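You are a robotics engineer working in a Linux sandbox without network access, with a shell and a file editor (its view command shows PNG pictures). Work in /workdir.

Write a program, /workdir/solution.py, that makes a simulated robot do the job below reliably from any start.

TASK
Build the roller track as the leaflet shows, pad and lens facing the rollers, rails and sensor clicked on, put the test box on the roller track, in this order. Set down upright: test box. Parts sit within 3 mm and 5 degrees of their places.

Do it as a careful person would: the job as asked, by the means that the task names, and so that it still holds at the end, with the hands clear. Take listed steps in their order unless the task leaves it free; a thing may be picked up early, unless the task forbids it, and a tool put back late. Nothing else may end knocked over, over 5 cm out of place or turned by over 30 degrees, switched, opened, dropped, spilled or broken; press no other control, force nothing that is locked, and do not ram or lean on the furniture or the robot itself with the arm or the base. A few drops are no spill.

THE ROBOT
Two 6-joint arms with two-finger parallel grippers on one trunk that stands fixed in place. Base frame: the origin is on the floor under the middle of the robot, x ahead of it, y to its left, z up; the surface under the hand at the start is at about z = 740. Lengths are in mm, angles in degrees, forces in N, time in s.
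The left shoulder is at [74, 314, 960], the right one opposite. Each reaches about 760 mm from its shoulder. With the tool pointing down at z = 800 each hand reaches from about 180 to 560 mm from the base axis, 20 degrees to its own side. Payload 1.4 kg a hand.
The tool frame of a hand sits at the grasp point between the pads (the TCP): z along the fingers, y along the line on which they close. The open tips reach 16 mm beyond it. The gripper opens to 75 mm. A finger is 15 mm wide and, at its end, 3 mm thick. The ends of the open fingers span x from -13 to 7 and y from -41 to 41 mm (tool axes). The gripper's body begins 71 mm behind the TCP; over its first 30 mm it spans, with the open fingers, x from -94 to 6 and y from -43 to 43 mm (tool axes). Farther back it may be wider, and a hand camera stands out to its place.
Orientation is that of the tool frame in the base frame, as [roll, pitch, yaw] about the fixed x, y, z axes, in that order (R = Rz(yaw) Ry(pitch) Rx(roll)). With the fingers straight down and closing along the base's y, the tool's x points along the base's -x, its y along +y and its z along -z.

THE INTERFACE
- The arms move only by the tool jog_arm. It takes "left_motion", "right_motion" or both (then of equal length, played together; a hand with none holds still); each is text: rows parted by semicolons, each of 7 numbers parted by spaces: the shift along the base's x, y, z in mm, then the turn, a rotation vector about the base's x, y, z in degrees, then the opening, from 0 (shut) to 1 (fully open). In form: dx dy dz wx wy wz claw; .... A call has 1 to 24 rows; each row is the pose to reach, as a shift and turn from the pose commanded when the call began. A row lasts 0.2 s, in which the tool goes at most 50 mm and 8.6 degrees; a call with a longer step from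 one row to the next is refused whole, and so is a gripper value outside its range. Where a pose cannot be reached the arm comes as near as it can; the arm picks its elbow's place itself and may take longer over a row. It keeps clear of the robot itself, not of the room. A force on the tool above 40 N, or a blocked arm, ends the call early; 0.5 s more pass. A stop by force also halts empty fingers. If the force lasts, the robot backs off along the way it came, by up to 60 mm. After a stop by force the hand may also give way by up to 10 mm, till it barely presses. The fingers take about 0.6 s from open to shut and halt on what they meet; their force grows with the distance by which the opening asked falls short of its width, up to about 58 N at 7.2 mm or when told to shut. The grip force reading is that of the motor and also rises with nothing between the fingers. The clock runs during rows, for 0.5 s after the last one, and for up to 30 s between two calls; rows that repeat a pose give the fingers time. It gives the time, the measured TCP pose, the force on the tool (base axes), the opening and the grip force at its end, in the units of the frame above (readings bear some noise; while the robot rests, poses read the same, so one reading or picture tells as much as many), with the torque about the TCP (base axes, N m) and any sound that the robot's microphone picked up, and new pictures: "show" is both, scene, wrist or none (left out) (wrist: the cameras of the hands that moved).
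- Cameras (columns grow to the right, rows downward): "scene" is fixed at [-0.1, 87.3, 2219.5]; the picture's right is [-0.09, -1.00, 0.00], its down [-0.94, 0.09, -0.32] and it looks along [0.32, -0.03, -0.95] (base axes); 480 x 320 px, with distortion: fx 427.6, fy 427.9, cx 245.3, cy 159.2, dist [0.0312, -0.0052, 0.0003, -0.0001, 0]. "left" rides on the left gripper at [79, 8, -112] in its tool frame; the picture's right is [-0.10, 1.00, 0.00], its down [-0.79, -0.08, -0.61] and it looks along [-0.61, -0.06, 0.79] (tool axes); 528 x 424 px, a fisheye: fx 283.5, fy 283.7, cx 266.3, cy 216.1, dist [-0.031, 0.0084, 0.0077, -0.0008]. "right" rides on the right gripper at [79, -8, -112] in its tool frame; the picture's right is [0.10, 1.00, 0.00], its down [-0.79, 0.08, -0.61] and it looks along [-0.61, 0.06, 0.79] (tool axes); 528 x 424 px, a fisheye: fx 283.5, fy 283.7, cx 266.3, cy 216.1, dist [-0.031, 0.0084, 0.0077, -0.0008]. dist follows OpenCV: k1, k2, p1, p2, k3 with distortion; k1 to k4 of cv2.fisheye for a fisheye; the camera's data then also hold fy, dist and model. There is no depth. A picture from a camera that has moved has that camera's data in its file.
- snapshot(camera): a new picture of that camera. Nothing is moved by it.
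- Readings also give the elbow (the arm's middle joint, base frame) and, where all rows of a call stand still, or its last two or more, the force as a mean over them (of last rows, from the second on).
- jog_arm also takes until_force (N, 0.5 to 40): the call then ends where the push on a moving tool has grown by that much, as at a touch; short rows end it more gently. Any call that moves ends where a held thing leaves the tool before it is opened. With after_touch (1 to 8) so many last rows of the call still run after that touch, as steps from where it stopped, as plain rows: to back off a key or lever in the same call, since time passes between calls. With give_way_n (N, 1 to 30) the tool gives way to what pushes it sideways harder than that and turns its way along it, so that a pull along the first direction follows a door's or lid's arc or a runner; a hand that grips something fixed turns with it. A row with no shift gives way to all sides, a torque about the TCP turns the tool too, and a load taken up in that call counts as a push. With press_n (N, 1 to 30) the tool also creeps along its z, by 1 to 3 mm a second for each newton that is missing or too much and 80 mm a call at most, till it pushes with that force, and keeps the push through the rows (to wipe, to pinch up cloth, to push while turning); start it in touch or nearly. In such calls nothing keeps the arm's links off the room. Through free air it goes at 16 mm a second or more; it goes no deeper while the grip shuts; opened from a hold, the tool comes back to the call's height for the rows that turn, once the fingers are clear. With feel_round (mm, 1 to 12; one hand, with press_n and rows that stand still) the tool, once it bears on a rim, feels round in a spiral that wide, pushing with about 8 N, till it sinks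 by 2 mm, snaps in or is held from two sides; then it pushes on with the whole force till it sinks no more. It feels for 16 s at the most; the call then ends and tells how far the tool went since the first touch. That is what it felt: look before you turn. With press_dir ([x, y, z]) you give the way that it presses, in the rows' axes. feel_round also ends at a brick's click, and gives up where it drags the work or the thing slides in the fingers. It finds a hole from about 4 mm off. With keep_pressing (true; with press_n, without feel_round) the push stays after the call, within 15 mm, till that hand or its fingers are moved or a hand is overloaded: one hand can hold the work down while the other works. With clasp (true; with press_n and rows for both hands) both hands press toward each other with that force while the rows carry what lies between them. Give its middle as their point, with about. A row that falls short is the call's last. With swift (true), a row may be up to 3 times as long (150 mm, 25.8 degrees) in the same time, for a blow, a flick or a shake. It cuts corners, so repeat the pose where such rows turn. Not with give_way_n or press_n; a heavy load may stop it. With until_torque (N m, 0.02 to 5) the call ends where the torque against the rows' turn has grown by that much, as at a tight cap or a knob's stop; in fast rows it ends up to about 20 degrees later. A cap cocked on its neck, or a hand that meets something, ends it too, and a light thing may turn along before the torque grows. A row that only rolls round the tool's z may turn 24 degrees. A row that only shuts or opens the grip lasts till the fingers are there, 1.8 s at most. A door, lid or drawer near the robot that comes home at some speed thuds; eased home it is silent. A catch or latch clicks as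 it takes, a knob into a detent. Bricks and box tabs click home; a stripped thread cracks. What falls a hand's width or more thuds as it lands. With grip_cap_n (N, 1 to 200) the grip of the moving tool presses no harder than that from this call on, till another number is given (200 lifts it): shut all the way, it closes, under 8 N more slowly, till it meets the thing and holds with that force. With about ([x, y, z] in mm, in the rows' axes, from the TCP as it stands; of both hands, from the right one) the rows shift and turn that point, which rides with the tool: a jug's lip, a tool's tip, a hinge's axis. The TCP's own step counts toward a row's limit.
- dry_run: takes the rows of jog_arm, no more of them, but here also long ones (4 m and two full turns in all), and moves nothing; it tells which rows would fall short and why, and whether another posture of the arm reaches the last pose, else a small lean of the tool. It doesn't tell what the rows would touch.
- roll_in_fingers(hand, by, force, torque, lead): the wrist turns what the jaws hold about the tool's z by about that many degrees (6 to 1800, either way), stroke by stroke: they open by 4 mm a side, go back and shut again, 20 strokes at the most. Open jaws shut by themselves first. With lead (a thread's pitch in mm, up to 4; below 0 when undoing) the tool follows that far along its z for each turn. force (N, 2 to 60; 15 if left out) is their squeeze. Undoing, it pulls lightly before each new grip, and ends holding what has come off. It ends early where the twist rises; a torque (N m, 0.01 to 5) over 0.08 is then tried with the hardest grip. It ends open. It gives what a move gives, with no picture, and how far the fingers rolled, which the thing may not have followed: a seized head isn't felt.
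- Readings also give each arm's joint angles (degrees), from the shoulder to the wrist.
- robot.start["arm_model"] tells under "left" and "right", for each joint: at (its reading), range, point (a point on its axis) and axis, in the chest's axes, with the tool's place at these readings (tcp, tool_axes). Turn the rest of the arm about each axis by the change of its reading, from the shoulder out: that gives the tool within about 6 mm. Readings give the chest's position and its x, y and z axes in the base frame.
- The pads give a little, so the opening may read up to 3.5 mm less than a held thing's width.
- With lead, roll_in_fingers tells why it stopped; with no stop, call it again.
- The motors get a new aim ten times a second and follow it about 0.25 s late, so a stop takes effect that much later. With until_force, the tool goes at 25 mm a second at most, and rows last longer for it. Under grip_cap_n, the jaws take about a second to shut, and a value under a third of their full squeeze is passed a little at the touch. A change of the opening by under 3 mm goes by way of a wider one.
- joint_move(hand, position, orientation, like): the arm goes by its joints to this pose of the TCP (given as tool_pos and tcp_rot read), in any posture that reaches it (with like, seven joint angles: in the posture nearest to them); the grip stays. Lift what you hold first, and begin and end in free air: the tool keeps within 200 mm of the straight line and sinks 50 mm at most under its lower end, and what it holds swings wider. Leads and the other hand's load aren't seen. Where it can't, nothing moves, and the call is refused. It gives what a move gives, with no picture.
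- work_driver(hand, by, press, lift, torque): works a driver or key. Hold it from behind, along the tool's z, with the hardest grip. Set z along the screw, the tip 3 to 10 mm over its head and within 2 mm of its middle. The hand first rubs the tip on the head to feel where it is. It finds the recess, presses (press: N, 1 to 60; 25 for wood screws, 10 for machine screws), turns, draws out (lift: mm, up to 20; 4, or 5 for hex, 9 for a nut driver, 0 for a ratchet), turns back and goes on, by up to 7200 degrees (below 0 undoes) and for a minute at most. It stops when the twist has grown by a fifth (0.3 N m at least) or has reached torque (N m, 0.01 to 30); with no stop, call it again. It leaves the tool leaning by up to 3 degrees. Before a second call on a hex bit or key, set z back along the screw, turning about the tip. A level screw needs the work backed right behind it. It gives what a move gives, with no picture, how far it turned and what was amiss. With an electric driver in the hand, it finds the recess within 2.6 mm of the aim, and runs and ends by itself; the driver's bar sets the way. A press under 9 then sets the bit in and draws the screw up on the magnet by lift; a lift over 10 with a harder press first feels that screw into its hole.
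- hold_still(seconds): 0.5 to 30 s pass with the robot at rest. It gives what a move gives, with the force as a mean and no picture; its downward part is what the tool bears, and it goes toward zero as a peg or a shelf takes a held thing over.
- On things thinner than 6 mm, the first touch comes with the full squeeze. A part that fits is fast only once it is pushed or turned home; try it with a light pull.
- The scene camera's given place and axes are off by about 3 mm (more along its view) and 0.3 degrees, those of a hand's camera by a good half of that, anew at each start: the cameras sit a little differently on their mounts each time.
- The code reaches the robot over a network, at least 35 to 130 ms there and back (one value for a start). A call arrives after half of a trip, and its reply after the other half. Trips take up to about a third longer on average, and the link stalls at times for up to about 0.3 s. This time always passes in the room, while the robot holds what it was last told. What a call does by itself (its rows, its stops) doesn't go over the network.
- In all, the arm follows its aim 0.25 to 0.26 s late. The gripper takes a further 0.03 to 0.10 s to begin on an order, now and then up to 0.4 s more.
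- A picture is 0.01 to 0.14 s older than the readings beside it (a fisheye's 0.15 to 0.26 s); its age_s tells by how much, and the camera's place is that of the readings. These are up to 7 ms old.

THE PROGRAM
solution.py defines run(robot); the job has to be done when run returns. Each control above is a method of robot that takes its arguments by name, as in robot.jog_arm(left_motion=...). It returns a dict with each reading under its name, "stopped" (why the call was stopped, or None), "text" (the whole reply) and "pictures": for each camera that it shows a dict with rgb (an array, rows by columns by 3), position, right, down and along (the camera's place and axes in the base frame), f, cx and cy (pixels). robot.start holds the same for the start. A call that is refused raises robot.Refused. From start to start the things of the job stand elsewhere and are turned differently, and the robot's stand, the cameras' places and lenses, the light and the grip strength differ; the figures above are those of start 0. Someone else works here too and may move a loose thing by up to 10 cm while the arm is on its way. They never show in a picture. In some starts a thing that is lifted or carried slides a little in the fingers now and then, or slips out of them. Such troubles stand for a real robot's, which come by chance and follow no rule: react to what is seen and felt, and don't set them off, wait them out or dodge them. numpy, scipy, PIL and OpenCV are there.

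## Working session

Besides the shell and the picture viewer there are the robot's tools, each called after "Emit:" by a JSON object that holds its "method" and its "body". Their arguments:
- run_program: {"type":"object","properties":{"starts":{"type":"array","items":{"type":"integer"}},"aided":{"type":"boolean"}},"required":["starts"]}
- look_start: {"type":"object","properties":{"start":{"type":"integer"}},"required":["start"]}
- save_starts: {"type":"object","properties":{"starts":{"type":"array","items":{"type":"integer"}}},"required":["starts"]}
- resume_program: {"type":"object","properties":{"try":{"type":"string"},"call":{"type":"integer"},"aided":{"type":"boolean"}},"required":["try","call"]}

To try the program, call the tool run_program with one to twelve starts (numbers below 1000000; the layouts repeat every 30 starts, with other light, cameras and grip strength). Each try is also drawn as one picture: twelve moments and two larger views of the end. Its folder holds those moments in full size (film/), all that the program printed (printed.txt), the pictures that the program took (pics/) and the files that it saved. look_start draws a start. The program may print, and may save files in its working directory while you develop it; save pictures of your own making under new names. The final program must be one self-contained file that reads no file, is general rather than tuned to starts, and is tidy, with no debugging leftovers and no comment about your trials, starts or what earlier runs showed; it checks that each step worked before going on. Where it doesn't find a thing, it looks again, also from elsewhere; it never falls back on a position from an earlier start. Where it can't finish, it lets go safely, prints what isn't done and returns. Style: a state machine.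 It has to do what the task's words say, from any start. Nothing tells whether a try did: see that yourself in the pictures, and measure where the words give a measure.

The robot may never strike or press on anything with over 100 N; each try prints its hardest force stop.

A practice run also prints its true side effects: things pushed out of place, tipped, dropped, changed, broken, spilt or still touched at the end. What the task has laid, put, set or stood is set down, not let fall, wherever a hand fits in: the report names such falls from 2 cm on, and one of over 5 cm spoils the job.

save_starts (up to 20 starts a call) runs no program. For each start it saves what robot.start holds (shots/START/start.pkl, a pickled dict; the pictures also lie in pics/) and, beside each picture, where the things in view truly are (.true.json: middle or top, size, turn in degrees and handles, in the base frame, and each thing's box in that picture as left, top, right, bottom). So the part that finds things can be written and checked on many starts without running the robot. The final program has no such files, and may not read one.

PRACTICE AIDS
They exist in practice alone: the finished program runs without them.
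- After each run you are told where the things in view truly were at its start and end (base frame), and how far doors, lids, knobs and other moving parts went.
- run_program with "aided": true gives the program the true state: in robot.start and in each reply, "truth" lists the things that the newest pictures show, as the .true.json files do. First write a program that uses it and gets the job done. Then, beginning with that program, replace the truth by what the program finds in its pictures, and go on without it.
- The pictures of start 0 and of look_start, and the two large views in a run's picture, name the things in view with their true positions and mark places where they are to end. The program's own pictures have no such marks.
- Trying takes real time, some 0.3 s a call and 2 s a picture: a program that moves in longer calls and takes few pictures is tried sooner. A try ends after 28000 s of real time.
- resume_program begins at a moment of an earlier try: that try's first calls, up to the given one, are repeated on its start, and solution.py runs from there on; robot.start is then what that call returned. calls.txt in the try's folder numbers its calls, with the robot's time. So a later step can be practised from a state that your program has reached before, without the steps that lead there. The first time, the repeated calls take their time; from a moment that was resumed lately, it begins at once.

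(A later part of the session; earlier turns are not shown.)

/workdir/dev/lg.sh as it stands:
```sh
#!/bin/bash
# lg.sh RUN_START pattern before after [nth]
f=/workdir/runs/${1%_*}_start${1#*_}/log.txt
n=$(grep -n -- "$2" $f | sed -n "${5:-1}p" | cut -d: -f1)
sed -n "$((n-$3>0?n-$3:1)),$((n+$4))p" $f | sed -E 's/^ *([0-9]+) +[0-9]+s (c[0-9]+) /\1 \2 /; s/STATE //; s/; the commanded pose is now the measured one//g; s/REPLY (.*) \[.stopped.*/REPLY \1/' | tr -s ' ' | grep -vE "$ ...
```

```bash
cd /workdir/dev; cat src/p5*
```

```text
# ---------------------------------------------------------------------------------------------
# The map and the planner
# ---------------------------------------------------------------------------------------------

TABLE_SOLIDS = [((400, 0, TABLE - 200), (900, 1200, 200), 0)]
ROBOT_SOLIDS = [((40, 0, 835), (109, 423, 20), 0), ((-20, 0, 900), (121, 141, 400), 0)]    # less the map's error
LEAFLET_SOLIDS = [((0, 160, -40), (212, 162, 41), 0)]
LOOK_HEIGHT = 75.0


class Thing:
    """A part at pose T. seat is its pose in the frame once it is built in.

    sure tells whether it is known how it faces; fallen, that it may have come to rest anyhow near T.
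    """

    def __init__(self, kind, T, seat=None):
        self.kind, self.T, self.seat = kind, T, seat
        self.sure, self.fallen, self.misses = not kind.front, False, 0

    def doubt(self):
        if self.kind.falls:
            self.sure, self.fallen = False, True


class Obstacles:
    """Rounded boxes, each with the distance that one would like to keep from it."""

    def __init__(self, members):
        solids = [(T @ pose(middle), half, radius, wish) for T, group, wish in members for middle, half, radius in group]
        back, self.half, self.radius, self.wish = (np.array(column) for column in zip(*solids))
        self.back = inv(back)

    def distances(self, points, radii, only=slice(None)):
        """For points (... x n x 3) with radii: the least distance from each solid."""
        back = self.back[only]
        local = (points @ back[:, :3, :3].reshape(-1, 3).T).reshape(points.shape[:-1] + (-1, 3)) + back[:, :3, 3]
        out = np.abs(local) - self.half[only]
        gap = np.sqrt((np.maximum(out, 0) ** 2).sum(-1)) + np.minimum(out.max(-1), 0)
        return (gap - np.reshape(radii, (-1, 1))).min(-2) - self.radius[only]

    def cost(self, points, radii):
        """For each set of balls: infinite if they touch, else rising as they come closer than wished."""
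        flock = points.reshape(-1, 3)
        middle = (flock.min(0) + flock.max(0)) / 2
        near = self.distances(middle[None], norm(flock - middle).max() + 60) < 0
        gaps = self.distances(points, radii, near)
        lack = np.maximum(1 - gaps / self.wish[near], 0)
        return np.where(gaps.min(-1) < 0.8, np.inf, 40 * (lack ** 2).sum(-1))


def part_balls(kind):
    """Balls that roughly fill a part."""
    radius = min(kind.half.min(), 14)
    middles = grid(*(np.linspace(radius - h, h - radius, int((h - radius) / 10 + 0.99) + 1) for h in kind.half))
    return np.c_[middles, np.full(len(middles), radius + 2)]


def robot_balls(hand, tools, balls):
    """The balls that ride on the tool and those of the arm, for a stack of tool poses."""
    middles, radii = arm_balls(hand, posture_of(hand, tools))
    return np.concatenate([carry(tools, balls[:, :3]), middles], 1), np.r_[balls[:, 3], radii]


def arm_solids(hand, tool, opening):
    middles, radii = robot_balls(hand, tool[None], gripper_balls(round(opening)))
    return [(middle, (0, 0, 0), radius) for middle, radius in zip(middles[0], radii)]


class Site:
    """Where everything stands, how each arm errs, and the tool poses at which a hand has had trouble.

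    waiting holds the solids of an arm that stands still while the other works close by.
    dropped are the kinds of part that have slipped out, and may no longer be upright.
    """

    def __init__(self):
        self.frame = self.cradle = self.leaflet = None
        self.sightings = {hand: Sightings(hand) for hand in SIDE}
        self.things, self.waiting, self.dropped, self.shunned = [], [], set(), {hand: [] for hand in SIDE}

    def obstacles(self, without=None, wary=0):
        members = [(np.eye(4), TABLE_SOLIDS, 3), (np.eye(4), ROBOT_SOLIDS, 50), (self.leaflet, LEAFLET_SOLIDS, 35),
                   (self.frame, FRAME_SOLIDS, 6), (self.cradle, CRADLE_SOLIDS, 5), (np.eye(4), self.waiting, 30)]
        members += [(thing.T, thing.kind.solids, 5 if thing.kind.round or thing.seat is not None else 18)
                    for thing in self.things if thing is not without]
        return Obstacles([(T, solids, wish + wary) for T, solids, wish in members if T is not None])

    def work_area(self):
        """The middle and the reach of the table's top around the frame."""
        return self.frame[:2, 3] + (50, 0), np.array([290, 620])

    def missing(self):
        return [kind for kind, count in STOCK.items() for _ in range(count - sum(t.kind is kind for t in self.things))]

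    def slots(self, holder):
        height = AXLE_HEIGHT if holder is self.frame else CRADLE_AXLE_HEIGHT
        return [holder @ pose((x, 0, height)) for x in SLOT_X]

    def taken(self, T):
        return any(norm(thing.T[:3, 3] - T[:3, 3]) < 12 for thing in self.things)

    def rests_in(self, holder, thing):
        return thing.kind.round and holder is not None and any(norm(thing.T[:3, 3] - T[:3, 3]) < 8 for T in self.slots(holder))

    def model(self, holder, without=None):
        """The shape of the frame or the cradle with what is in it, and the things that it includes."""
        inside = [thing for thing in self.things if thing is not without
                  and (self.rests_in(holder, thing) or holder is self.frame and thing.seat is not None)]
        members = [(thing.kind.shape, carry(inv(holder), thing.T[:3, 3])) for thing in inside]
        return Shape.union([(FRAME if holder is self.frame else CRADLE, np.zeros(3))] + members), inside

    def over_frame(self, thing, margin=0):
        x, y, _ = carry(inv(self.frame), thing.T[:3, 3])
        return abs(x - 15) < 185 + margin and abs(y - 12) < 103 + margin

    def on_table(self, thing):
        return not thing.kind.round and thing.T[2, 3] < TABLE + thing.kind.half[2] + 15

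    def built_up_to(self, kind):
        """A copy of the map as it will be when the turn of a kind of part comes."""
        site, steps = copy.copy(self), leaflet_steps()
        earlier = dict(steps[:[step[0] for step in steps].index(kind)])
        site.things = ([thing for thing in self.things if thing.kind not in earlier]
                       + [Thing(sort, self.frame @ seat, seat) for sort, seats in earlier.items() for seat in seats])
        return site

    def in_the_way(self, thing):
        """Whether a loose part reaches in between the frame's plates."""
        x, y, _ = carry(inv(self.frame) @ thing.T, thing.kind.skin).T
        return thing.seat is None and not self.rests_in(self.frame, thing) and ((x > -145) & (x < 174) & (np.abs(y) < 66)).any()

    def filled(self, seat):
        return any(thing.seat is not None and np.allclose(thing.seat, seat) for thing in self.things)

    def open_step(self):
        """The first step that is not done: its kind of part and its empty seats."""
        for kind, seats in leaflet_steps():
            empty = [seat for seat in seats if not self.filled(seat)]
            if empty:
                return kind, empty
        return None, []

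    def spots(self, thing):
        """Poses at which a part can be put by, each with a cost for the lack of room there."""
        if thing.kind.round:
            return [(T, 0) for holder in (self.frame, self.cradle) for T in self.slots(holder) if not self.taken(T)]
        balls, obstacles = part_balls(thing.kind), self.obstacles(without=thing)
        (middle, reach), spots = self.work_area(), []
        for yaw in range(0, 360 // len(thing.kind.turns), 30):
            T = np.array([flat(x, y, yaw, TABLE + thing.kind.half[2]) for x, y in middle + grid(range(-250, 101, 50), span(450, 50))])
            room = obstacles.distances(carry(T, balls[:, :3]), balls[:, 3], slice(1, None)).min(1)
            x, y, _ = carry(inv(self.frame), T[:, :3, 3]).T
            within = (np.abs(carry(T, balls[:, :3])[..., :2] - middle) < reach - 15).all((1, 2))
            good = within & (room > 22) & ((np.abs(x) > 190) | (np.abs(y) > 90))
            spots += [(spot, max(0, 60 - r) / 5) for spot, r in zip(T[good], room[good])]
        return spots


def blindness(kind, grasp):
    """The cost of a grasp in which the hand camera looks at the part end on, or has the fingers before its eye."""
    if kind.eye is None:
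        return 0
    x, _, z = carry(inv(grasp), [kind.eye, np.multiply(kind.eye, (-1, -1, 1))]).T
    clear = ((x > 22) & (x < 79 + 0.02 * (z + 112)) & (z > -70)).any()
    return 12 * (not clear) + max(0, kind.half[2] + 40 - carry(grasp, CAMERA_PLACE)[2])


def grasps_of(kind, grips, leans):
    """Tool poses in the part's axes, with the width between the fingers and a cost for each."""
    tools, widths, costs = [], [], []
    itself, thin = Obstacles([(np.eye(4), kind.solids, 1)]), np.eye(3)[kind.half[:2].argmin()]
    for axis, point, width, cost in grips:
        closing, body = np.eye(3)[axis], gripper_balls(opening_for(kind, width))
        body, ahead = body[body[:, 2] < -45], (0, 0, -1) if axis < 2 else -np.sign(point) * thin
        for y in (closing, -closing):
            for lean in leans:
                z = rot(lean * closing) @ ahead
                G = pose(point, np.c_[np.cross(y, z), y, z])
                crowding = 0.5 * max(0, 14 - itself.distances(carry(G, body[:, :3]), body[:, 3]).min()) ** 2
                if crowding < 50:
                    tools.append(G)
                    widths.append(width)
                    costs.append(cost + crowding + (blindness(kind, G) if axis < 2 else 0))
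    return np.array(tools), np.array(widths), np.array(costs)


def opening_for(kind, width):
    return min(width + 2 * kind.gap, FULL_OPENING)


def lying_grips(kind):
    """Grips on a part that lies on its side: the sensor is taken by its sides, the others by top and bottom."""
    axes, depth = np.eye(3), np.maximum(19 - kind.half, kind.half - 14)
    if kind is SENSOR:
        return [(1 - up, side * depth[up] * axes[up] + (0, 0, 12), 2 * kind.half[1 - up], 0) for up in (0, 1) for side in (1, -1)]
    up = kind.half[:2].argmin()
    return [(2, side * depth[up] * axes[up] + along * axes[1 - up], 2 * kind.half[2], 0) for side in (1, -1) for along in (-50, 50)]


GRASPS = {kind: grasps_of(kind, kind.grips, span(75, 3.75 if kind is SENSOR else 7.5)) for kind in STOCK}


def slants_of(kind):
    """A loose part tips and turns into fingers that close askew: the (tilt, twist, cost) that it allows."""
    tilts, twists = [0] if kind.round else span(44 if kind is RAIL else 22, 11), span(28, 14) if kind is SENSOR else [0]
    return [(tilt, twist, np.hypot(tilt, 0.7 * twist) ** 1.5 / 3.7) for tilt in tilts for twist in twists]


def cants_of(kind):
    """A rail can be started on its pins a little canted, and pressed home afterwards."""
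    return [(0, 0, 0)] + [(tilt, 0, 40 + tilt ** 2) for tilt in span(16, 4) if tilt and kind is RAIL]


def backed(T, distance):
    """A tool pose drawn back the way that open fingers leave a part: upward, square to their closing line."""
    y = T[..., :3, 1]
    way = (0, 0, 1) - y * y[..., 2:]
    return pose(T[..., :3, 3] + distance * way / np.maximum(norm(way), 1e-6)[..., None], T[..., :3, :3])


def strain(hand, tools):
    """The cost of working near the ends of the joints, at these tool poses and above them."""
    u = posture_of(hand, tools)
    room = np.minimum(joint_room(hand, u), joint_room(hand, u + [0, 0, 0.7 * LOOK_HEIGHT, 0, 0, 0]) + 4)
    return np.where(room < -2.5, np.inf, np.maximum(25 - room, 0) ** 2 / 40 + 12 * np.maximum(4 - room, 0))


class Stance:
    """All the ways in which one hand can hold a part at one pose, with their costs.

    Reach is reckoned for all at once; the room for the gripper and the arm's error only when a grasp is asked about.
    """

    def __init__(self, site, hand, thing, T, obstacles, slants=((0, 0, 0),), grasps=None):
        self.hand, self.kind, self.T, self.obstacles, self.sightings = hand, thing.kind, T, obstacles, site.sightings[hand]
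        self.grasps = grasps or GRASPS[thing.kind]
        rolls = [turn(y=angle) for angle in (span(40, 8) if thing.kind.round else [0])]
        square = (T @ np.array([a @ b for a in thing.kind.turns for b in rolls])[:, None] @ self.grasps[0]).reshape(-1, 4, 4)
        hinge, up = np.cross(square[:, :3, 1], (0, 0, 1)), np.tile((0, 0, 1), (len(square), 1))
        tools = np.concatenate([displaced(square, np.c_[abs(tilt) / 6 * up, tilt * hinge + twist * up]) for tilt, twist, _ in slants])
        lean = np.degrees(np.arccos(np.clip(-tools[:, 2, 2], -1, 1)))
        cost = strain(hand, tools) + (lean / 13) ** 2 + np.repeat([slant[2] for slant in slants], len(square))
        cost[np.abs(tools[:, 2, 1]) > 0.8] = np.inf
        self.tools, self.cost = tools.reshape(-1, len(self.grasps[0]), 4, 4), cost.reshape(-1, len(self.grasps[0]))
        for failed in site.shunned[hand]:
            turned = 3 - (self.tools[..., :3, :3] * failed[:3, :3]).sum((-1, -2))
            self.cost += 40 * np.exp(-(norm(self.tools[..., :3, 3] - failed[:3, 3]) / 30) ** 2 - turned / 0.06)
        self.checked = np.zeros(self.cost.shape, bool)

    def tool(self, g):
        return self.tools[self.cost[:, g].argmin(), g]

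    def screened(self, tool):
        """Whether something stands between the hand camera and the top of the part."""
        line = np.linspace(raised(self.T, self.kind.half[2])[:3, 3], carry(tool, CAMERA_PLACE), 20)
        return self.obstacles.distances(line[1:], 0).min() < 1

    def firm(self, g):
        """Whether the cheapest way with grasp g was checked for room; if not, it is now."""
        t = self.cost[:, g].argmin()
        if self.checked[t, g]:
            return True
        balls = gripper_balls(opening_for(self.kind, self.grasps[1][g]))
        way = np.array([backed(self.tools[t, g], distance) for distance in (0, 15, 40)])
        self.cost[t, g] += self.obstacles.cost(*robot_balls(self.hand, way, balls)).max()
        if self.cost[t, g] < np.inf:
            planned, read = strain(self.hand, np.array([way[0], displaced(way[0], -self.sightings.error(way[0]))]))
            self.cost[t, g] += max(0, min(read, 150) - planned) + 25 * self.screened(way[2])
        self.checked[t, g] = True
        return False


def facing_like(kind, T, like):
    """Of the poses that a part looks the same in, the one that is turned least from another."""
    return max((T @ flip for flip in kind.turns), key=lambda option: option[:3, 0] @ like[:3, 0])


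class Move:
    """One pick and place. It ends in a seat, or at a place from which the next move goes on."""

    def __init__(self, thing, start, end, seat):
        self.thing, self.hand, self.start, self.end, self.seat = thing, start.hand, start, end, seat
        self.grasp = self.width = self.opening = self.pick = self.place = self.rest = None

    def totals(self):
        return self.start.cost.min(0) + self.end.cost.min(0) + self.end.grasps[2]

    def bound(self):
        return self.totals().min()

    def settle(self, limit):
        """Chooses the grasp and gives its cost, or infinity if that is not below the limit.

        grasp is the tool in the axes of the held part, pick the tool in those of the part as it lies now.
        place is the pose of the part while it is still held at the end, rest its pose once it is let go.
        """
        while True:
            totals = self.totals()
            g = totals.argmin()
            if totals[g] >= limit:
                return np.inf
            if self.start.firm(g) and self.end.firm(g):
                break
        self.grasp, self.width = self.end.grasps[0][g], self.end.grasps[1][g]
        self.opening = opening_for(self.thing.kind, self.width)
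        self.pick, place = inv(self.thing.T) @ self.start.tool(g), self.end.tool(g) @ inv(self.grasp)
        self.rest, feet = facing_like(self.thing.kind, self.end.T, place), self.thing.kind.feet
        self.place = pose((carry(self.rest, feet) - carry(place, feet)).mean(0)) @ place
        return totals[g]


def cheapest(chains, limit=1000.0):
    """Of chains (extra cost, moves) the first move of the cheapest, and the chain's cost."""
    best = None
    bounds = [extra + sum(move.bound() for move in moves) for extra, moves in chains]
    for i in np.argsort(bounds):
        if bounds[i] >= limit:
            break
        total, moves = chains[i]
        for k, move in enumerate(moves):
            total += move.settle(limit - total - sum(later.bound() for later in moves[k + 1:]))
            if total >= limit:
                break
        else:
            best, limit = moves[0], total
    return best, limit


REGRASP_COST = 30.0


def plan_move(site, things, seat, aside=False):
    """The next move that brings one of the things to the seat; with aside, only to a free spot."""
    direct, stances = [], {}
    for thing in things:
        obstacles = site.obstacles(without=thing)
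        starts = [Stance(site, hand, thing, thing.T, obstacles, slants_of(thing.kind)) for hand in SIDE]
        ends = [Stance(site, hand, thing, site.frame @ seat, obstacles, cants_of(thing.kind)) for hand in SIDE]
        stances[thing] = starts, ends
        direct += [(8.0 * thing.misses, [Move(thing, start, end, seat)]) for start, end in zip(starts, ends)]
    best, limit = cheapest([] if aside else direct)
    if limit < REGRASP_COST:
        return best, limit
    thing = min(things, key=lambda t: min(start.cost.min() for start in stances[t][0]) + 8.0 * t.misses)
    starts, ends = stances[thing]
    chains = []
    for T, crowding in site.spots(thing):
        there = [Stance(site, hand, thing, T, starts[0].obstacles) for hand in SIDE]
        crowding += REGRASP_COST + (norm(T[:3, 3] - thing.T[:3, 3]) + norm(T[:2, 3] - site.frame[:2, 3])) / 200
        chains += [(crowding, [Move(thing, starts[i], there[i], None), Move(thing, there[j], ends[j], seat)])
                   for i in (0, 1) for j in (0, 1)]
    detour, cost = cheapest(chains, limit)
    return (detour, cost) if detour else (best, limit)


def picking_cost(site, thing):
    obstacles = site.obstacles(without=thing)
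    starts = [Stance(site, hand, thing, thing.T, obstacles, slants_of(thing.kind)) for hand in SIDE]
    return cheapest([(0, [Move(thing, start, start, None)]) for start in starts])[1] / 2


def gets_hemmed_in(site, thing):
    """Whether a part beside the frame is much harder to pick up once the track is built that far."""
    if not site.on_table(thing) or norm(thing.T[:2, 3] - site.frame[:2, 3]) > 260:
        return False
    later = picking_cost(site.built_up_to(thing.kind), thing)
    log('   hemmed', thing.kind.name, round(later), later > 30 and round(picking_cost(site, thing)))
    return later > 30 and later > picking_cost(site, thing) + 15


def plan_ending(site, move, held, seat=None):
    """The move as it can end with the part as it is now held: in the seat, else at a free spot. Or None."""
    thing, grasps = move.thing, (inv(held)[None], np.array([move.width]), np.zeros(1))
    obstacles = site.obstacles(without=thing)

    def ending(T, seat, *slants):
        end = Stance(site, move.hand, thing, T, obstacles, *slants, grasps=grasps)
        return [Move(thing, end, end, seat)]

    seated = seat is not None and cheapest([(0, ending(site.frame @ seat, seat, cants_of(thing.kind)))], 400)[0]
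    return seated or cheapest([(crowding + norm(T[:3, 3] - move.rest[:3, 3]) / 50, ending(T, None))
                               for T, crowding in site.spots(thing)])[0]


def plan_taking(site, thing, T, giver, tool, opening, limit=1000.0):
    """The move by which the other hand takes a part that the giver's tool holds at pose T, and its cost."""
    site = copy.copy(site)
    site.waiting = arm_solids(giver, tool, opening)
    stance = Stance(site, OTHER[giver], thing, T, site.obstacles(without=thing))
    return cheapest([(0, [Move(thing, stance, stance, None)])], limit)


def plan_righting(site, thing):
    """The move that begins to stand up a part that has toppled, or None.

    One hand can stand the sensor up, if need be after laying it where there is more room.
    The other parts are held out half upright, for the other hand to take.
    """
    obstacles, small = site.obstacles(without=thing), thing.kind is SENSOR
    grasps = grasps_of(thing.kind, lying_grips(thing.kind), span(135 if small else 60, 7.5))
    slants = slants_of(SENSOR) if small else [(0, 0, 0)]
    starts = [Stance(site, hand, thing, thing.T, obstacles, slants, grasps) for hand in SIDE]

    def moves_to(T):
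        return [Move(thing, start, Stance(site, start.hand, thing, T, obstacles, grasps=grasps), None) for start in starts]

    if small:
        spots = site.spots(thing)
        direct, _ = cheapest([(crowding, [move]) for T, crowding in spots for move in moves_to(T)], 120)
        lie = raised(SENSOR.nearest_lie(thing.T), -SENSOR.half[2])
        return direct or cheapest([(crowding, [move, Move(thing, move.end, then.end, None)])
                                   for T, crowding in spots for move, then in zip(moves_to(T @ lie), moves_to(T))])[0]
    best, limit = None, 1000.0
    half_way = rot(45 * np.cross(thing.T[:3, 2], (0, 0, 1))) @ thing.T[:3, :3]
    offers = [move for x, yaw in grid([300, 380], range(0, 360, 15)) for move in moves_to(flat(x, 0, yaw, TABLE + 210) @ pose(R=half_way))]
    for move in sorted(offers, key=Move.bound):
        cost = move.settle(limit)
        if cost < limit:
            taking, more = plan_taking(site, thing, move.place, move.hand, move.place @ move.grasp, move.opening, limit - cost)
            if taking:
                best, limit = move, cost + more
    log('   righting', limit)
    return best


def parking(hand, eye):
    """A pose beside the robot in which the arm hides the least of the table from a camera at eye."""
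    side, table = SIDE[hand], grid(range(200, 700, 40), span(560, 40), [TABLE + 30])
    tools = tool_of(hand, grid(side * np.arange(75, 136, 15), [280], [206], [0], [0], [0]))
    middles, radii = robot_balls(hand, tools, gripper_balls(FULL_OPENING)[-12:])
    rays = (table - eye) / norm(table - eye)[:, None]
    hidden = (norm(np.cross((middles - eye)[:, :, None], rays)) < radii[:, None] + 15).any(1).sum(1)
    return tools[np.argmin(hidden + 2 * np.arange(len(tools)))]


def viewpoint(site, point, distance, hands=tuple(SIDE), unlike=(), length=(0, 0, 0)):
    """The hand and the tool pose from which a hand camera has a steep, free view of a point, with a length across it."""
    options, obstacles = [], site.obstacles(wary=30)
    for hand, stretch in product(hands, (1, 1.3, 1.7)):
        toward = point - shoulder(hand)
        R = tool_of(hand, grid([np.degrees(np.arctan2(toward[1], toward[0]))], [0], [0], range(-30, 76, 15), [0], span(100, 20)))
        rays = R[:, :3, :3] @ GAZE
        tools = pose(point - stretch * distance * rays - R[:, :3, :3] @ MOUNT[hand][:3, 3], R[:, :3, :3])
        u = posture_of(hand, tools)
        costs = (60 * (1 + rays[:, 2]) + np.maximum(20 - joint_room(hand, u), 0) ** 2 / 10 + np.abs(u[:, 5]) / 50
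                 + sum(30 * np.exp(-(norm(rays - ray) / 0.3) ** 2) for ray in unlike) + 60 * (stretch - 1)
                 + np.abs(R[:, :3, 0] @ length) / 10 + obstacles.cost(*robot_balls(hand, tools, gripper_balls(FULL_OPENING))))
        options += [(cost, hand, T) for cost, T, room in zip(costs, tools, joint_room(hand, u)) if room > 3 and cost < np.inf]
    if not options:
        raise Trouble('there is no place to look from')
    return min(options, key=lambda option: option[0])[1:]


def route(hand, start, end, balls, obstacles):
    """A path between two tool poses, as a function of the fraction: arched as much as it takes to stay clear."""
    u0, u1 = posture_of(hand, start), posture_of(hand, end)

    def postures(s, arch):
        return u0 + s[:, None] * (u1 - u0) + np.sin(np.pi * s[:, None]).clip(0) ** 0.8 * [0, *arch, 0, 0, 0]

    def rating(arch):
        u = postures(np.linspace(0, 1, 25), arch)
        room = obstacles.distances(*robot_balls(hand, tool_of(hand, u), balls))
        wished = np.minimum(np.maximum(obstacles.wish + 10, 22), np.minimum(room[0], room[-1]) - 2)
        return min((room - wished).min(), joint_room(hand, u[1:-1]).min() - 1, 0)

    ratings = {}
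    for arch in sorted(map(tuple, grid([0, -50, 40, -110], [0, 25, 55, 100, 160])), key=norm):
        ratings[arch] = rating(arch)
        if ratings[arch] == 0:
            break
    arch = max(ratings, key=ratings.get)
    return lambda s: tool_of(hand, postures(s, arch))
```

```bash
cd /workdir/dev; cat src/p1* src/p2*
```

```text
"""Builds the roller track of the leaflet and sets the test box on it.

The scene camera maps the table. Each part is then carried by a planned grasp; the hand camera fits
edge models of the part and of the frame, and the arm is steered by their difference.
Lengths are in mm, angles in degrees; poses are 4 x 4 matrices in the base frame.
"""
import copy
from contextlib import suppress
from dataclasses import dataclass
from functools import lru_cache
from itertools import product

import cv2
import numpy as np
from scipy import fft, ndimage
from scipy.spatial.transform import Rotation

TABLE = 740.0


class Trouble(Exception):
    """A step did not have the effect that it should have."""


# ---------------------------------------------------------------------------------------------
# Poses
# ---------------------------------------------------------------------------------------------

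def rot(vector):
    return Rotation.from_rotvec(np.asarray(vector, float), degrees=True).as_matrix()


def rvec(R):
    return Rotation.from_matrix(R).as_rotvec(degrees=True)


def pose(p=(0, 0, 0), R=np.eye(3)):
    p, R = np.asarray(p, float), np.asarray(R, float)
    T = np.zeros(np.broadcast_shapes(p.shape[:-1], R.shape[:-2]) + (4, 4))
    T[..., :3, :3], T[..., :3, 3], T[..., 3, 3] = R, p, 1
    return T


def turn(x=0, y=0, z=0):
    return pose(R=rot((x, y, z)))


def flat(x, y, yaw, z=TABLE):
    return pose((x, y, z), rot((0, 0, yaw)))


def yaw_of(T):
    return np.degrees(np.arctan2(-T[0, 1], T[1, 1]))


def upright(T):
    return T[2, 2] > 0.9


def raised(T, height):
    return pose((0, 0, height)) @ T


def inv(T):
    R = np.swapaxes(T[..., :3, :3], -1, -2)
    return pose(-(R @ T[..., :3, 3:])[..., 0], R)


def carry(T, points):
    """The points (n x 3) as moved by a pose, or by each of a stack of poses."""
    moved = np.asarray(points, float) @ np.swapaxes(T[..., :3, :3], -1, -2)
    return moved + (T[..., None, :3, 3] if T.ndim > 2 else T[:3, 3])


def twist(d):
    d = np.asarray(d, float)
    return pose(d[..., :3], rot(d[..., 3:]))


def untwist(T):
    return np.concatenate([T[..., :3, 3], rvec(T[..., :3, :3])], -1)


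def difference(A, B):
    """The shift and the rotation vector, in base axes, that lead from pose A to pose B."""
    return np.concatenate([B[..., :3, 3] - A[..., :3, 3],
                           rvec(B[..., :3, :3] @ np.swapaxes(A[..., :3, :3], -1, -2))], -1)


def displaced(T, d):
    """The inverse of difference: T shifted and turned about its own origin."""
    d = np.asarray(d, float)
    return pose(T[..., :3, 3] + d[..., :3], rot(d[..., 3:]) @ T[..., :3, :3])


def norm(v):
    return np.linalg.norm(v, axis=-1)


def close(A, B, distance, angle):
    d = difference(A, B)
    return norm(d[:3]) < distance and norm(d[3:]) < angle


def grid(*axes):
    return np.stack(np.meshgrid(*axes, indexing='ij'), -1).reshape(-1, len(axes)).astype(float)


def span(reach, step):
    count = int(reach / step)
    return np.arange(-count, count + 1) * step


# ---------------------------------------------------------------------------------------------
# Kinematics. A posture is (azimuth, wrist radius, wrist height, pitch, roll, spin).
# ---------------------------------------------------------------------------------------------

SIDE = {'left': 1, 'right': -1}
OTHER = {'left': 'right', 'right': 'left'}
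DOWN = np.diag([-1.0, 1.0, -1.0])
WRIST = np.array([44.0, 0.0, 166.3])
UPPER_ARM, FOREARM, FOREARM_BEND, WRIST_LINK = 264.0, 252.24, 13.76, 74.0
JOINT_LOW = np.array([-148, -88, FOREARM_BEND, -88, 2, -118])
JOINT_HIGH = np.array([173, 118, 175, 88, 178, 118])


def shoulder(hand):
    return np.array([60.0, 300.0 * SIDE[hand], 960.0])


def posture_of(hand, T):
    M = T[..., :3, :3] @ DOWN
    w = T[..., :3, 3] - T[..., :3, :3] @ WRIST - shoulder(hand)
    az = np.arctan2(w[..., 1], w[..., 0])
    c, s = np.cos(az)[..., None], np.sin(az)[..., None]
    ahead, across = c * M[..., 0, :] + s * M[..., 1, :], c * M[..., 1, :] - s * M[..., 0, :]
    return np.stack([np.degrees(az), np.hypot(w[..., 0], w[..., 1]), w[..., 2],
                     np.degrees(np.arctan2(ahead[..., 2], M[..., 2, 2])),
                     -np.degrees(np.arcsin(np.clip(across[..., 2], -1, 1))),
                     np.degrees(np.arctan2(across[..., 0], across[..., 1]))], -1)


def in_arm_plane(hand, u, radius, height):
    az = np.radians(u[..., 0])
    return shoulder(hand) + np.stack([radius * np.cos(az), radius * np.sin(az), height], -1)


def tool_of(hand, u):
    R = (rot(u[..., :1] * [0, 0, 1]) @ Rotation.from_euler('YXZ', u[..., 3:], degrees=True).as_matrix() @ DOWN)
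    return pose(in_arm_plane(hand, u, u[..., 1], u[..., 2]) + R @ WRIST, R)


def forearm_end(u):
    pitch = np.radians(u[..., 3])
    return u[..., 1] + WRIST_LINK * np.sin(pitch), u[..., 2] + WRIST_LINK * np.cos(pitch)


def joints_of(hand, u):
    """Joint angles of a posture; one that is out of reach gets an almost straight elbow."""
    radius, height = forearm_end(u)
    d = np.clip(np.hypot(radius - 20, height), 30, UPPER_ARM + FOREARM - 1)
    bend = np.degrees(np.arccos((d * d - UPPER_ARM ** 2 - FOREARM ** 2) / (2 * UPPER_ARM * FOREARM)))
    lean = np.degrees(np.arctan2(radius - 20, height)
                      - np.arccos((d * d + UPPER_ARM ** 2 - FOREARM ** 2) / (2 * d * UPPER_ARM)))
    elbow, s = bend + FOREARM_BEND, SIDE[hand]
    return np.stack([-s * u[..., 0], lean, elbow, u[..., 3] - lean - elbow + 180,
                     90 + s * u[..., 4], s * u[..., 5]], -1)


def joint_room(hand, u):
    """How far the joint that is nearest to its end is from it."""
    q = joints_of(hand, u)
    room = np.minimum(q - JOINT_LOW, JOINT_HIGH - q)
    room[..., 2] -= 15
    return room.min(-1)


def within_limits(q):
    return np.clip(q, JOINT_LOW + 1, JOINT_HIGH - 1)


def tool_at(hand, q):
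    s, lean, fore = SIDE[hand], np.radians(q[..., 1]), np.radians(q[..., 1] + q[..., 2] - FOREARM_BEND)
    pitch = q[..., 1] + q[..., 2] + q[..., 3] - 180
    radius = 20 + UPPER_ARM * np.sin(lean) + FOREARM * np.sin(fore) - WRIST_LINK * np.sin(np.radians(pitch))
    height = UPPER_ARM * np.cos(lean) + FOREARM * np.cos(fore) - WRIST_LINK * np.cos(np.radians(pitch))
    return tool_of(hand, np.stack([-s * q[..., 0], radius, height, pitch, s * (q[..., 4] - 90), s * q[..., 5]], -1))


def joint_jacobian(hand, q):
    """Shift and turn of the tool for one degree of each joint."""
    return difference(tool_at(hand, q), tool_at(hand, q + 0.01 * np.eye(6))).T / 0.01


# ---------------------------------------------------------------------------------------------
# Models. The frame's x runs along the track toward the end stop, its y toward the sensor post.
# A part's origin is its middle; built in, its axes are those of the frame.
# ---------------------------------------------------------------------------------------------

def box_edges(box, skip=()):
    """The edges of a box (x0, x1, y0, y1, z0, z1), less those of the faces in skip, such as 'z0'."""
    limits = np.reshape(box, (3, 2)).astype(float)
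    edges = []
    for axis in range(3):
        i, j = (axis + 1) % 3, (axis + 2) % 3
        for m, n in ((0, 0), (0, 1), (1, 0), (1, 1)):
            if f'{"xyz"[i]}{m}' not in skip and f'{"xyz"[j]}{n}' not in skip:
                ends = np.zeros((2, 3))
                ends[:, axis], ends[:, i], ends[:, j] = limits[axis], limits[i, m], limits[j, n]
                edges.append(ends)
    return edges


def centred(x, y, z):
    return -x, x, -y, y, -z, z


class Shape:
    """A body as a camera sees it: boxes and cylinders that hide things, and the edges that show.

    A cylinder is (axis, middle, radius, half length), a ring is (axis, middle, radius).
    """

    def __init__(self, boxes=(), cylinders=(), lines=(), rings=(), step=2.5):
        self.boxes = np.sort(np.array(boxes, float).reshape(-1, 3, 2), axis=2)
        self.cylinders = [(axis, np.array(middle, float), radius, half) for axis, middle, radius, half in cylinders]
        points, tangents = [np.zeros((0, 3))], [np.zeros((0, 3))]
        for a, b in np.array(lines, float):
            count = max(1, round(norm(b - a) / step))
            points.append(a + np.outer((np.arange(count) + 0.5) / count, b - a))
            tangents.append(np.tile((b - a) / norm(b - a), (count, 1)))
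        for axis, middle, radius in rings:
            angle = np.linspace(0, 2 * np.pi, max(12, round(2 * np.pi * radius / step)), endpoint=False)[:, None]
            e1, e2 = np.eye(3)[(axis + 1) % 3], np.eye(3)[(axis + 2) % 3]
            points.append(middle + radius * (np.cos(angle) * e1 + np.sin(angle) * e2))
            tangents.append(np.cos(angle) * e2 - np.sin(angle) * e1)
        self.points, self.tangents = np.vstack(points), np.vstack(tangents)

    @classmethod
    def union(cls, members):
        """One shape from pairs of a shape and its offset."""
        whole = cls()
        whole.boxes = np.vstack([s.boxes + np.reshape(at, (3, 1)) for s, at in members])
        whole.cylinders = [(a, middle + at, r, h) for s, at in members for a, middle, r, h in s.cylinders]
        whole.points = np.vstack([s.points + at for s, at in members])
        whole.tangents = np.vstack([s.tangents for s, _ in members])
        return whole

    def outline(self, eye):
        """Edge points and their directions, with the cylinders' silhouettes as seen from eye."""
        points, tangents = [self.points], [self.tangents]
        for axis, middle, radius, half in self.cylinders:
            along = np.eye(3)[axis]
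            toward = (eye - middle) * (1 - along)
            ratio = min(radius / norm(toward), 0.99)
            toward /= norm(toward)
            count = max(2, round(half / 1.5))
            line = middle + radius * ratio * toward + np.outer((2 * np.arange(count) + 1) / count - 1, half * along)
            side = radius * np.sqrt(1 - ratio ** 2) * np.cross(along, toward)
            points += [line + side, line - side]
            tangents.append(np.tile(along, (2 * count, 1)))
        return np.vstack(points), np.vstack(tangents)

    def hides(self, eye, points, grow=-0.15):
        """Which of the points lie behind the body."""
        ray = points - eye
        ray[np.abs(ray) < 1e-9] = 1e-9
        end = 1 - 0.3 / norm(ray)
        a = (self.boxes[:, :, 0] - grow - eye) / ray[:, None]
        b = (self.boxes[:, :, 1] + grow - eye) / ray[:, None]
        enter, leave = np.minimum(a, b).max(2), np.maximum(a, b).min(2)
        hidden = ((enter < leave) & (enter < end[:, None]) & (leave > 0)).any(1)
        for axis, middle, radius, half in self.cylinders:
            origin, across = eye - middle, [(axis + 1) % 3, (axis + 2) % 3]
            square, mixed = (ray[:, across] ** 2).sum(1), ray[:, across] @ origin[across]
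            root = mixed ** 2 - square * (origin[across] @ origin[across] - (radius + grow) ** 2)
            root = np.sqrt(np.maximum(root, 0))
            a, b = (-half - grow - origin[axis]) / ray[:, axis], (half + grow - origin[axis]) / ray[:, axis]
            enter = np.maximum((-mixed - root) / square, np.minimum(a, b))
            leave = np.minimum((root - mixed) / square, np.maximum(a, b))
            hidden |= (enter < leave) & (enter < end) & (leave > 0)
        return hidden


SLOT_X = (np.arange(7) - 3) * 42.0
BRAKE_SLOT = 5
PLATE_TOP, ROLLER_TOP, AXLE_HEIGHT, CRADLE_AXLE_HEIGHT = 57.5, 56.0, 43.5, 26.0


def slotted_wall(x0, x1, y0, y1, z0, top, slots, chamfer):
    """Boxes and edges of a wall along x with slots (x, half width, bottom) cut into its top."""
    boxes, start = [], x0
    corners, skipped = [(x0, z0), (x0, top)], []
    for x, half, bottom in slots:
        boxes += [(start, x - half, y0, y1, z0, top - chamfer / 2), (x - half, x + half, y0, y1, z0, bottom)]
        start = x + half
        skipped += [len(corners), len(corners) + 4]
        corners += [(x - half - chamfer, top), (x - half, top - chamfer), (x - half, bottom),
                    (x + half, bottom), (x + half, top - chamfer), (x + half + chamfer, top)]
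    boxes.append((start, x1, y0, y1, z0, top - chamfer / 2))
    corners += [(x1, top), (x1, z0)]
    lines = [[(x, y0, z), (x, y1, z)] for x, z in corners]
    for y in (y0, y1):
        lines += [[(a[0], y, a[1]), (b[0], y, b[1])]
                  for i, (a, b) in enumerate(zip(corners, corners[1:])) if i not in skipped]
    return boxes, lines


def frame_shape():
    boxes, lines, cylinders, rings = [], [], [], []
    slots = [(x, 4.4, 39.5) for x in SLOT_X] + [(161, 7.6, 27.5)]
    for s in (1, -1):
        wall, edges = slotted_wall(-156, 187, 62 * s, 72 * s, 1, PLATE_TOP, slots, 1.5)
        flange = (-156, 187, 72 * s, 86.6 * s, 0, 2.5)
        boxes += wall + [flange]
        lines += edges + box_edges(flange, ['y0', 'z0']) + [[(-156, 62 * s, 1), (187, 62 * s, 1)]]
        cylinders += [(2, (x, 67 * s, 64.2), 2.9, 6.7) for x in (-105, 105)]
        rings += [(2, (x, 67 * s, 70.9), 2.9) for x in (-105, 105)]
    for box, skip in (((-150.8, -135.6, -62, 62, 1, 16.7), ['y0', 'y1']), ((127.2, 142.4, -62, 62, 1, 16.7), ['y0', 'y1']),
                      ((49.4, 76.7, 87.3, 112.5, 0, 57.2), ['z0']), ((59.3, 66.7, 96.3, 103.7, 57.2, 68.2), [])):
        boxes.append(box)
        lines += box_edges(box, skip)
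    return Shape(boxes, cylinders, lines, rings)


def cradle_shape():
    base = (-145, 145, -78, 78, 0, 7)
    boxes, lines = [base], box_edges(base)
    for s in (1, -1):
        wall, edges = slotted_wall(-145, 145, 62 * s, 72 * s, 7, 29, [(x, 4.5, 22) for x in SLOT_X], 0.01)
        boxes, lines = boxes + wall, lines + [e for e in edges if e[0][2] > 28.995 or e[1][2] > 28.995]
    return Shape(boxes, lines=lines, step=3)


def roller_shape():
    ends = (1, -1)
    return Shape(cylinders=[(1, (0, 0, 0), 12.5, 55.6)] + [(1, (0, 65.7 * s, 0), 4, 5.7) for s in ends], step=2,
                 rings=[(1, (0, y * s, 0), r) for s in ends for y, r in ((58.1, 11.3), (60, 9.35), (60, 4), (70.8, 3.5))])


def block_shape(half, extra=None, rings=(), step=2.5):
    boxes = [centred(*half)] + ([extra] if extra else [])
    return Shape(boxes, lines=[edge for box in boxes for edge in box_edges(box)], rings=rings, step=step)


def skin_of(half):
    """Points on the faces of a block, a little way in from its edges."""
    inner = [np.linspace(2.5 - h, h - 2.5, int(h / 4) + 2) for h in half]
    return np.vstack([grid(*inner[:axis], [-half[axis], half[axis]], *inner[axis + 1:]) for axis in range(3)])


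@dataclass(eq=False)
class Kind:
    """What is known beforehand about one sort of part."""
    name: str
    colour: str
    half: tuple                 # half its size
    shape: Shape
    grips: list                 # (closing axis, grip point, width, cost)
    entry: float                # how far it sinks into its seat
    feet: list                  # where it meets its seat
    wiggle: tuple               # how far it is rubbed about to find its seat: along x, along y, round z
    aim: tuple                  # how near to its seat it has to be steered, along x and y
    play: tuple = (0, 0)        # whether its seat leaves it free along x and y
    click: bool = False
    front: bool = False         # whether it matters which way it faces
    marks: tuple = ()           # (colour, points) of what tells its front from its back, or its top from its foot
    round: bool = False
    gap: float = 10.0           # the room on each side between it and the open fingers
    squeeze: float = 200.0
    eye: tuple = None           # a point that the hand camera should see while it is held
    falls: tuple = ()           # the turns by which it can topple

    def __post_init__(self):
        self.half = np.array(self.half, float)
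        self.turns = [turn(z=angle) for angle in ([0] if self.front else [0, 180])]
        self.lies = [raised(np.eye(4), self.half[2])] + [
            raised(turn(*fall), -carry(turn(*fall), self.shape.points)[:, 2].min()) for fall in self.falls]
        self.stride = np.r_[12, 12, 12, np.minimum(900 / np.sqrt(self.half @ self.half - self.half ** 2), 30)]
        if self.round:
            self.solids = [((0, 0, 0), (0, 49, 0), 12.5), ((0, 0, 0), (0, 68, 0), 4)]
            self.skin = np.vstack([carry(turn(y=angle), grid([0], span(50, 10), [12.5])) for angle in range(0, 360, 30)])
            self.normals = self.skin * (1, 0, 1) / 12.5
        else:
            self.solids, self.skin = [((0, 0, 0), self.half, 0)], skin_of(self.half)
            self.normals = np.trunc(self.skin / self.half)

    def nearest_lie(self, T):
        return max(self.lies, key=lambda lie: lie[2, :3] @ T[2, :3])


def roller_kind(name, colour):
    return Kind(name, colour, (12.5, 72, 12.5), roller_shape(), round=True, gap=5.5,
                grips=[(0, (0, y, z), 25, abs(y) / 10 + (z - 3) / 2) for y in (0, -22, 22) for z in (3, 9)],
                entry=25, feet=[(0, -67, 0), (0, 67, 0)], wiggle=(2.5, 1, 0.8), aim=(2.5, 1.4))


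ROLLER = roller_kind('track roller', 'grey')
BRAKE = roller_kind('brake roller', 'blue')
RAIL = Kind('guide rail', 'blue', (142.5, 7, 13),
            block_shape((142.3, 7, 13), rings=[(2, (x, 0, 13), 3.85) for x in (-105, 105)] * 2, step=2),
            grips=[(1, (x, 0, 8), 14, (x / 28) ** 2) for x in span(120, 15)], eye=(105, 0, 13),
            entry=13.5, feet=[(-105, 0, -13), (105, 0, -13)], wiggle=(3, 5, 0.7), aim=(2, 2.5), click=True,
            falls=((90, 0, 0), (-90, 0, 0)))
STOP = Kind('end stop', 'yellow', (7, 76, 31), block_shape((6.8, 75.5, 31), (-10.8, -6.8, -44, 44, -1, 25)),
            grips=[(0, (-2, y, 21), 18, abs(y) / 10) for y in (0, -25, 25)] + [(0, (0, y, 21), 14, 25) for y in (-64, 64)],
            entry=30, feet=[(0, -67, -31), (0, 67, -31)], wiggle=(3, 0, 1), aim=(2.5, 1.5), play=(0, 1),
            front=True, marks=[('dark', grid([-9.5], span(36, 9), [8, 14, 20]))], falls=((0, 90, 0), (0, -83, 0)))
SENSOR = Kind('photo sensor', 'orange', (11, 9, 25), block_shape((10.6, 8.7, 24.8), (-7.7, 7.7, -9.5, -8.7, 6.5, 22.2), [(2, (0, 3, 25.6), 1.8)], 1.2),
              grips=[(axis, (0, 0, z), width, 4 * axis + (z - 9) / 2) for axis, width in ((0, 22), (1, 18)) for z in (9, 18)],
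              entry=11, feet=[(0, 0, -25)], wiggle=(3.5, 3.5, 2), aim=(0.9, 0.9), click=True,
              front=True, marks=[('green', grid(span(0.7, 0.7), 3 + span(0.7, 0.7), [26]))],
              falls=((90, 0, 0), (-90, 0, 0), (0, 90, 0), (0, -90, 0)))
BOX = Kind('test box', 'brown', (65, 27.5, 35), block_shape((64.6, 27.2, 35), step=3), squeeze=30,
           grips=[(1, (x, 0, 19), 55, abs(x) / 3) for x in (0, -20, 20)],
           entry=6, feet=[(0, 0, -35)], wiggle=(0, 0, 0), aim=(1.5, 1.5), play=(1, 1),
           marks=[('ink', grid(span(36, 3), [y], [5, 7, 9, 11])) for y in (-27.5, 27.5)], falls=((90, 0, 0), (-90, 0, 0)))
STOCK = {ROLLER: 6, BRAKE: 1, RAIL: 2, STOP: 1, BOX: 1, SENSOR: 1}
FRAME, CRADLE = frame_shape(), cradle_shape()

FRAME_SOLIDS = ([((15.5, y, 29), (171.5, 5, 28.7), 0) for y in (-67, 67)]
                + [((x, y, 58), (0, 0, 10.5), 3) for x in (-105, 105) for y in (-67, 67)]
                + [((x, 0, 8), (8, 62, 8.5), 0) for x in (-143, 135)]
                + [((63, 100, 29), (14, 12.5, 28.5), 0), ((63, 100, 63), (4, 4, 5.5), 0)])
CRADLE_SOLIDS = [((0, 0, 3.5), (145, 78, 3.5), 0)] + [((0, y, 14.5), (145, 5, 14.5), 0) for y in (-67, 67)]


def leaflet_steps():
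    """The leaflet's order of work: each step is a kind of part and its seats in the frame."""
    return [(ROLLER, [pose((x, 0, AXLE_HEIGHT)) for x in np.delete(SLOT_X, BRAKE_SLOT)]),
            (BRAKE, [pose((SLOT_X[BRAKE_SLOT], 0, AXLE_HEIGHT))]),
            (RAIL, [pose((0, y, 71)) for y in (67, -67)]),
            (STOP, [pose((161, 0, 59))]),
            (SENSOR, [pose((63, 100, 83))]),
            (BOX, [pose((0, 0, 91))])]


# The gripper, in tool axes. A finger's section is (z, thickness, x of its back edge).
FINGER = np.array([(16, 3.0, -6), (14, 3.1, -6.1), (8, 4.15, -13.2), (0, 5.6, -21.1), (-10, 7.3, -29.1),
                   (-22, 12.1, -39.1), (-34, 17.1, -49.1), (-46, 22.1, -62), (-58, 24.5, -88)])
FINGER_FRONT, FULL_OPENING = 6.5, 75.0
GAZE = np.array([-0.21, 0, 0.978])      # the hand camera's line of sight that is clear of the fingers
CAMERA_PLACE = np.array([79, 0, -112])
MOUNT = {'left': pose((79, 7.8, -111.7), rot((-28.46, -31.37, 91.74))),
         'right': pose((79, -7.8, -111.7), rot((-30.58, -27.71, 81.06)))}


def finger_shape(opening):
    """The edges of the fingers that stand out against the table."""
    lines = []
    for s in (1, -1):
        outer = [(6, s * (opening / 2 + thick), z) for z, thick, _ in FINGER[1:-1]]
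        back = [(x, s * (opening / 2 + 0.04 * (16 - z)), z) for z, _, x in FINGER[1:-2]]
        tip = [(3, s * (opening / 2 + 0.5), 21.3), (3, s * (opening / 2 + 2), 21.3)]
        lines += [*zip(outer, outer[1:]), *zip(back, back[1:])] + 4 * [tip]
    return Shape(lines=lines, step=1.5)


@lru_cache(None)
def gripper_balls(opening):
    """Balls (x, y, z, radius) that fill the gripper."""
    balls = []
    for z in (14.5, 11, 7, 2, -4, -11, -19, -28, -38, -48):
        thick, back = (np.interp(-z, -FINGER[:, 0], FINGER[:, i]) for i in (1, 2))
        y = opening / 2 + 0.04 * (16 - z) + thick / 2
        for x in np.linspace(back + thick / 2, FINGER_FRONT - thick / 2, 4 if z > 5 or z < -30 else 5):
            balls += [(x, y, z, thick / 2), (x, -y, z, thick / 2)]
    balls += [(x, y, -72, 17) for x in (-79, -56, -32, -9) for y in (-35, 0, 35)]
    balls += [(-44, 0, z, 33) for z in (-100, -130, -166)]
    balls += [(x, 0, -120, 15) for x in (5, 30, 55)] + [(85, 0, -120, 25)]
    return np.array(balls)


def arm_balls(hand, u):
    """Balls that fill the wrist and the forearm, for a stack of postures."""
    pitch, lean = np.radians(u[:, 3]), np.radians(joints_of(hand, u)[:, 1])
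    end, elbow = np.array(forearm_end(u)), np.array([20 + UPPER_ARM * np.sin(lean), UPPER_ARM * np.cos(lean)])
    motor = np.array([u[:, 1] + 65 * np.cos(pitch), u[:, 2] - 65 * np.sin(pitch)])
    middles = [motor] + [end + (elbow - end) * part for part in (0, 0.25, 0.5, 0.75, 1)]
    return np.stack([in_arm_plane(hand, u, *m) for m in middles], 1), np.array([36, 45, 45, 45, 45, 45])
```

```bash
cd /workdir/dev; cat ../runs/023_start30003/printed.txt | head -60; X='fit n|colour' ./lg.sh 023_30003 'offer' 25 30 1; cat hooks.py
```

```text
grasp: the grip is 0.1 mm wide, not 14
offer: the right arm stopped: out of reach
offer: the right arm stopped: out of reach
offer: the right arm stopped: out of reach
offer: the right arm stopped: out of reach
offer: the right arm stopped: out of reach
Not done: guide rail, guide rail, end stop, photo sensor, test box
400 c242 p58 lie [-0.9 0.3 -0. ] [220. -77.5 745.1] 0.78 0.00 0.0 0.73
400 c242 p58 lie [ 0.9 -0.3 0. ] [220. -77.5 745.4] 0.77 0.00 0.0 0.67
400 c242 p58 lie [-0.9 0.3 -0. ] [202. -88.5 795.9] 0.58 0.00 43.5 -0.39
400 c242 p58 lie [ 0.9 -0.3 -0. ] [201.2 -89. 797.4] 0.56 0.00 45.6 -0.46
400 c242 p58 choose
400 c242 p58 righting 52.98299427555766
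400 c242 p58 approach guide rail right via [220. -77.5 747. ] [300. 0. 950.] tool [-0.1 -0.4 -0.9] [-0.2 0.7 -0.7] grasp [ 50. -12. 0.] [-0.4 0.9 0. ]
432 c246 p59 grasp
436 c251 p60 hover [ 1.4 -0.7 2.2 -0.1 -0.1 0.1]
438 c252 p60 down [-0.3 0.3 -0.5 -0.1 0.2 0. ]
442 c254 p60 offer
444 c256 p60 PRINT offer: the right arm stopped: out of reach
444 c256 p60 recover
446 c257 p60 bring
450 c260 p61 feet [ 4.8 -44.2 1. ] [ 4.8 -47.6 0.6] turn [-0. 0.1 -0.9]
450 c260 p61 align
450 c260 p61 set_down
453 c262 p61 release
457 c265 p61 verify
458 c267 p62 lie [ 0.9 -0.3 0. ] [220.3 -77.6 746.7] 0.87 0.00 0.0 0.80
458 c267 p62 lie [-0.9 0.3 -0. ] [220.3 -77.6 746.7] 0.87 0.00 0.0 0.77
458 c267 p62 lie [-0.9 0.3 -0. ] [220.3 -77.6 746.7] 0.87 0.00 0.0 0.86


# ======================= development hooks (not in the final program) =======================
import pickle, time, traceback, os, json
np.set_printoptions(precision=1, suppress=True, linewidth=220)
_LOG = open('log.txt', 'w') if os.path.basename(os.path.dirname(os.getcwd())) == 'runs' else open(os.devnull, 'w')
_S = dict(clock=0, call=0, pics=[], fits=[], t0=time.time(), sight=[], truth=None)
def log(*a):
    print('%5.0f %4.0fs c%d p%d' % (_S['clock'], time.time() - _S['t0'], _S['call'], len(_S['pics']) - 1), *a, file=_LOG, flush=True)
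_print = print
def print(*a, **k):
    if 'file' in k: return _print(*a, **k)
    log('PRINT', *a); _S['np'] = _S.get('np', 0) + 1
    if _S['np'] < 7 or str(a[0]).startswith(('Not done', 'The track is')): _print(str(a[0])[:110], **k)
class _Spy:
    def __init__(s, r): s._r = r; s.start = r.start; s.Refused = r.Refused
    def __getattr__(s, n):
        f = getattr(s._r, n)
        def g(**k):
            r = f(**k); _S['call'] += 1; _S['clock'] = r.get('clock', _S['clock'])
            if 'truth' in r:
                _S['truth'] = r['truth']
            if n == 'snapshot': _S['pics'].append(dict(cam=k['camera'], pic=r['pictures'][k['camera']], fits=[], truth=r.get('truth'), step=_S.get('state')))
            extra = [l for l in r['text'].split('\n') if not l.startswith(('left', 'right', 'chest', 'clock', 'stops so', 'stopped in')) and n == 'jog_arm' or l.startswith('heard')]
            _S['last'] = r
            if extra or r.get('stopped'): log('REPLY', r.get('stopped'), extra)
            return r
        return g
def _state():
    j = _S['job']; s = j.site; m = j.move
    return dict(frame=s.frame, cradle=s.cradle, leaflet=s.leaflet, things=[(t.kind.name, t.T, t.seat) for t in s.things], held=j.held, target=m and s.things.index(m.thing) if m and m.thing in s.things else None, place=m and m.place)
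_init = Job.__init__
def _init2(self, robot): _S['job'] = self; _init(self, robot)
Job.__init__ = _init2
_look = Arm.look
def _look2(self):
    v = _look(self); _S['pics'][-1].update(free=np.packbits(v.free), grey=v.grey, T=v.T, read=self.read, aim=self.aim, opening=self.opening, mount=self.mount, state=_state()); return v
Arm.look = _look2
_anchor = Arm.anchor
def _anchor2(self, view, T):
    _S['pics'][-1].update(T0=view.T, T=T); _anchor(self, view, T)
Arm.anchor = _anchor2
_best = best_fit
def best_fit(view, shape, starts, expected, about, spread, others=(), **k):
    f = _best(view, shape, starts, expected, about, spread, others, **k)
    d = untwist(inv(about) @ f.M @ inv(expected) @ about)
    if _S['pics']:
        P, uv, n = visible_edges(view, shape, f.M, others)
        w = soft_match(*edges_near(view, uv, n, 3), .7)[1] if len(P) else np.zeros(0)
        _S['pics'][-1]['fits'].append(dict(uv=uv.astype('f4'), w=w.astype('f4'), M=f.M, expected=expected))
    log('      fit n%d %.2f of %d' % (len(shape.points), f.share, f.count), d)
    return f
for _n in [n for n in 'offer reach_over take_over survey choose inspect approach grasp bring align find_pins click_home find_post let_go push_home set_down release recover finish verify press_home review put_by give_up look_again judge'.split() if hasattr(Job, n)]:
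    def _w(f):
        def g(self):
            m = self.move; _S['state'] = f.__name__
            log('STATE', f.__name__, *((m.thing.kind.name, m.hand, 'seat' if m.seat is not None else 'via', m.thing.T[:3, 3], m.place[:3, 3], 'tool', (m.thing.T@m.pick)[:3, 2], (m.place@m.grasp)[:3, 2], 'grasp', m.grasp[:3, 3], m.grasp[:3, 2]) if f.__name__ == 'approach' else ()))
            return f(self)
        g.__name__ = f.__name__
        return g
    setattr(Job, _n, _w(getattr(Job, _n)))
_run = run
def run(robot):
    cv2.setNumThreads(1); _S['start'] = int(os.getcwd().split('start')[-1].split('_')[0]); _S['truth'] = robot.start.get('truth')
    try: _run(_Spy(robot))
    except Exception: log('CRASH', traceback.format_exc()); _print('CRASH')
    log('END')
    pickle.dump(_S['pics'], open('pics.pkl', 'wb'))
```

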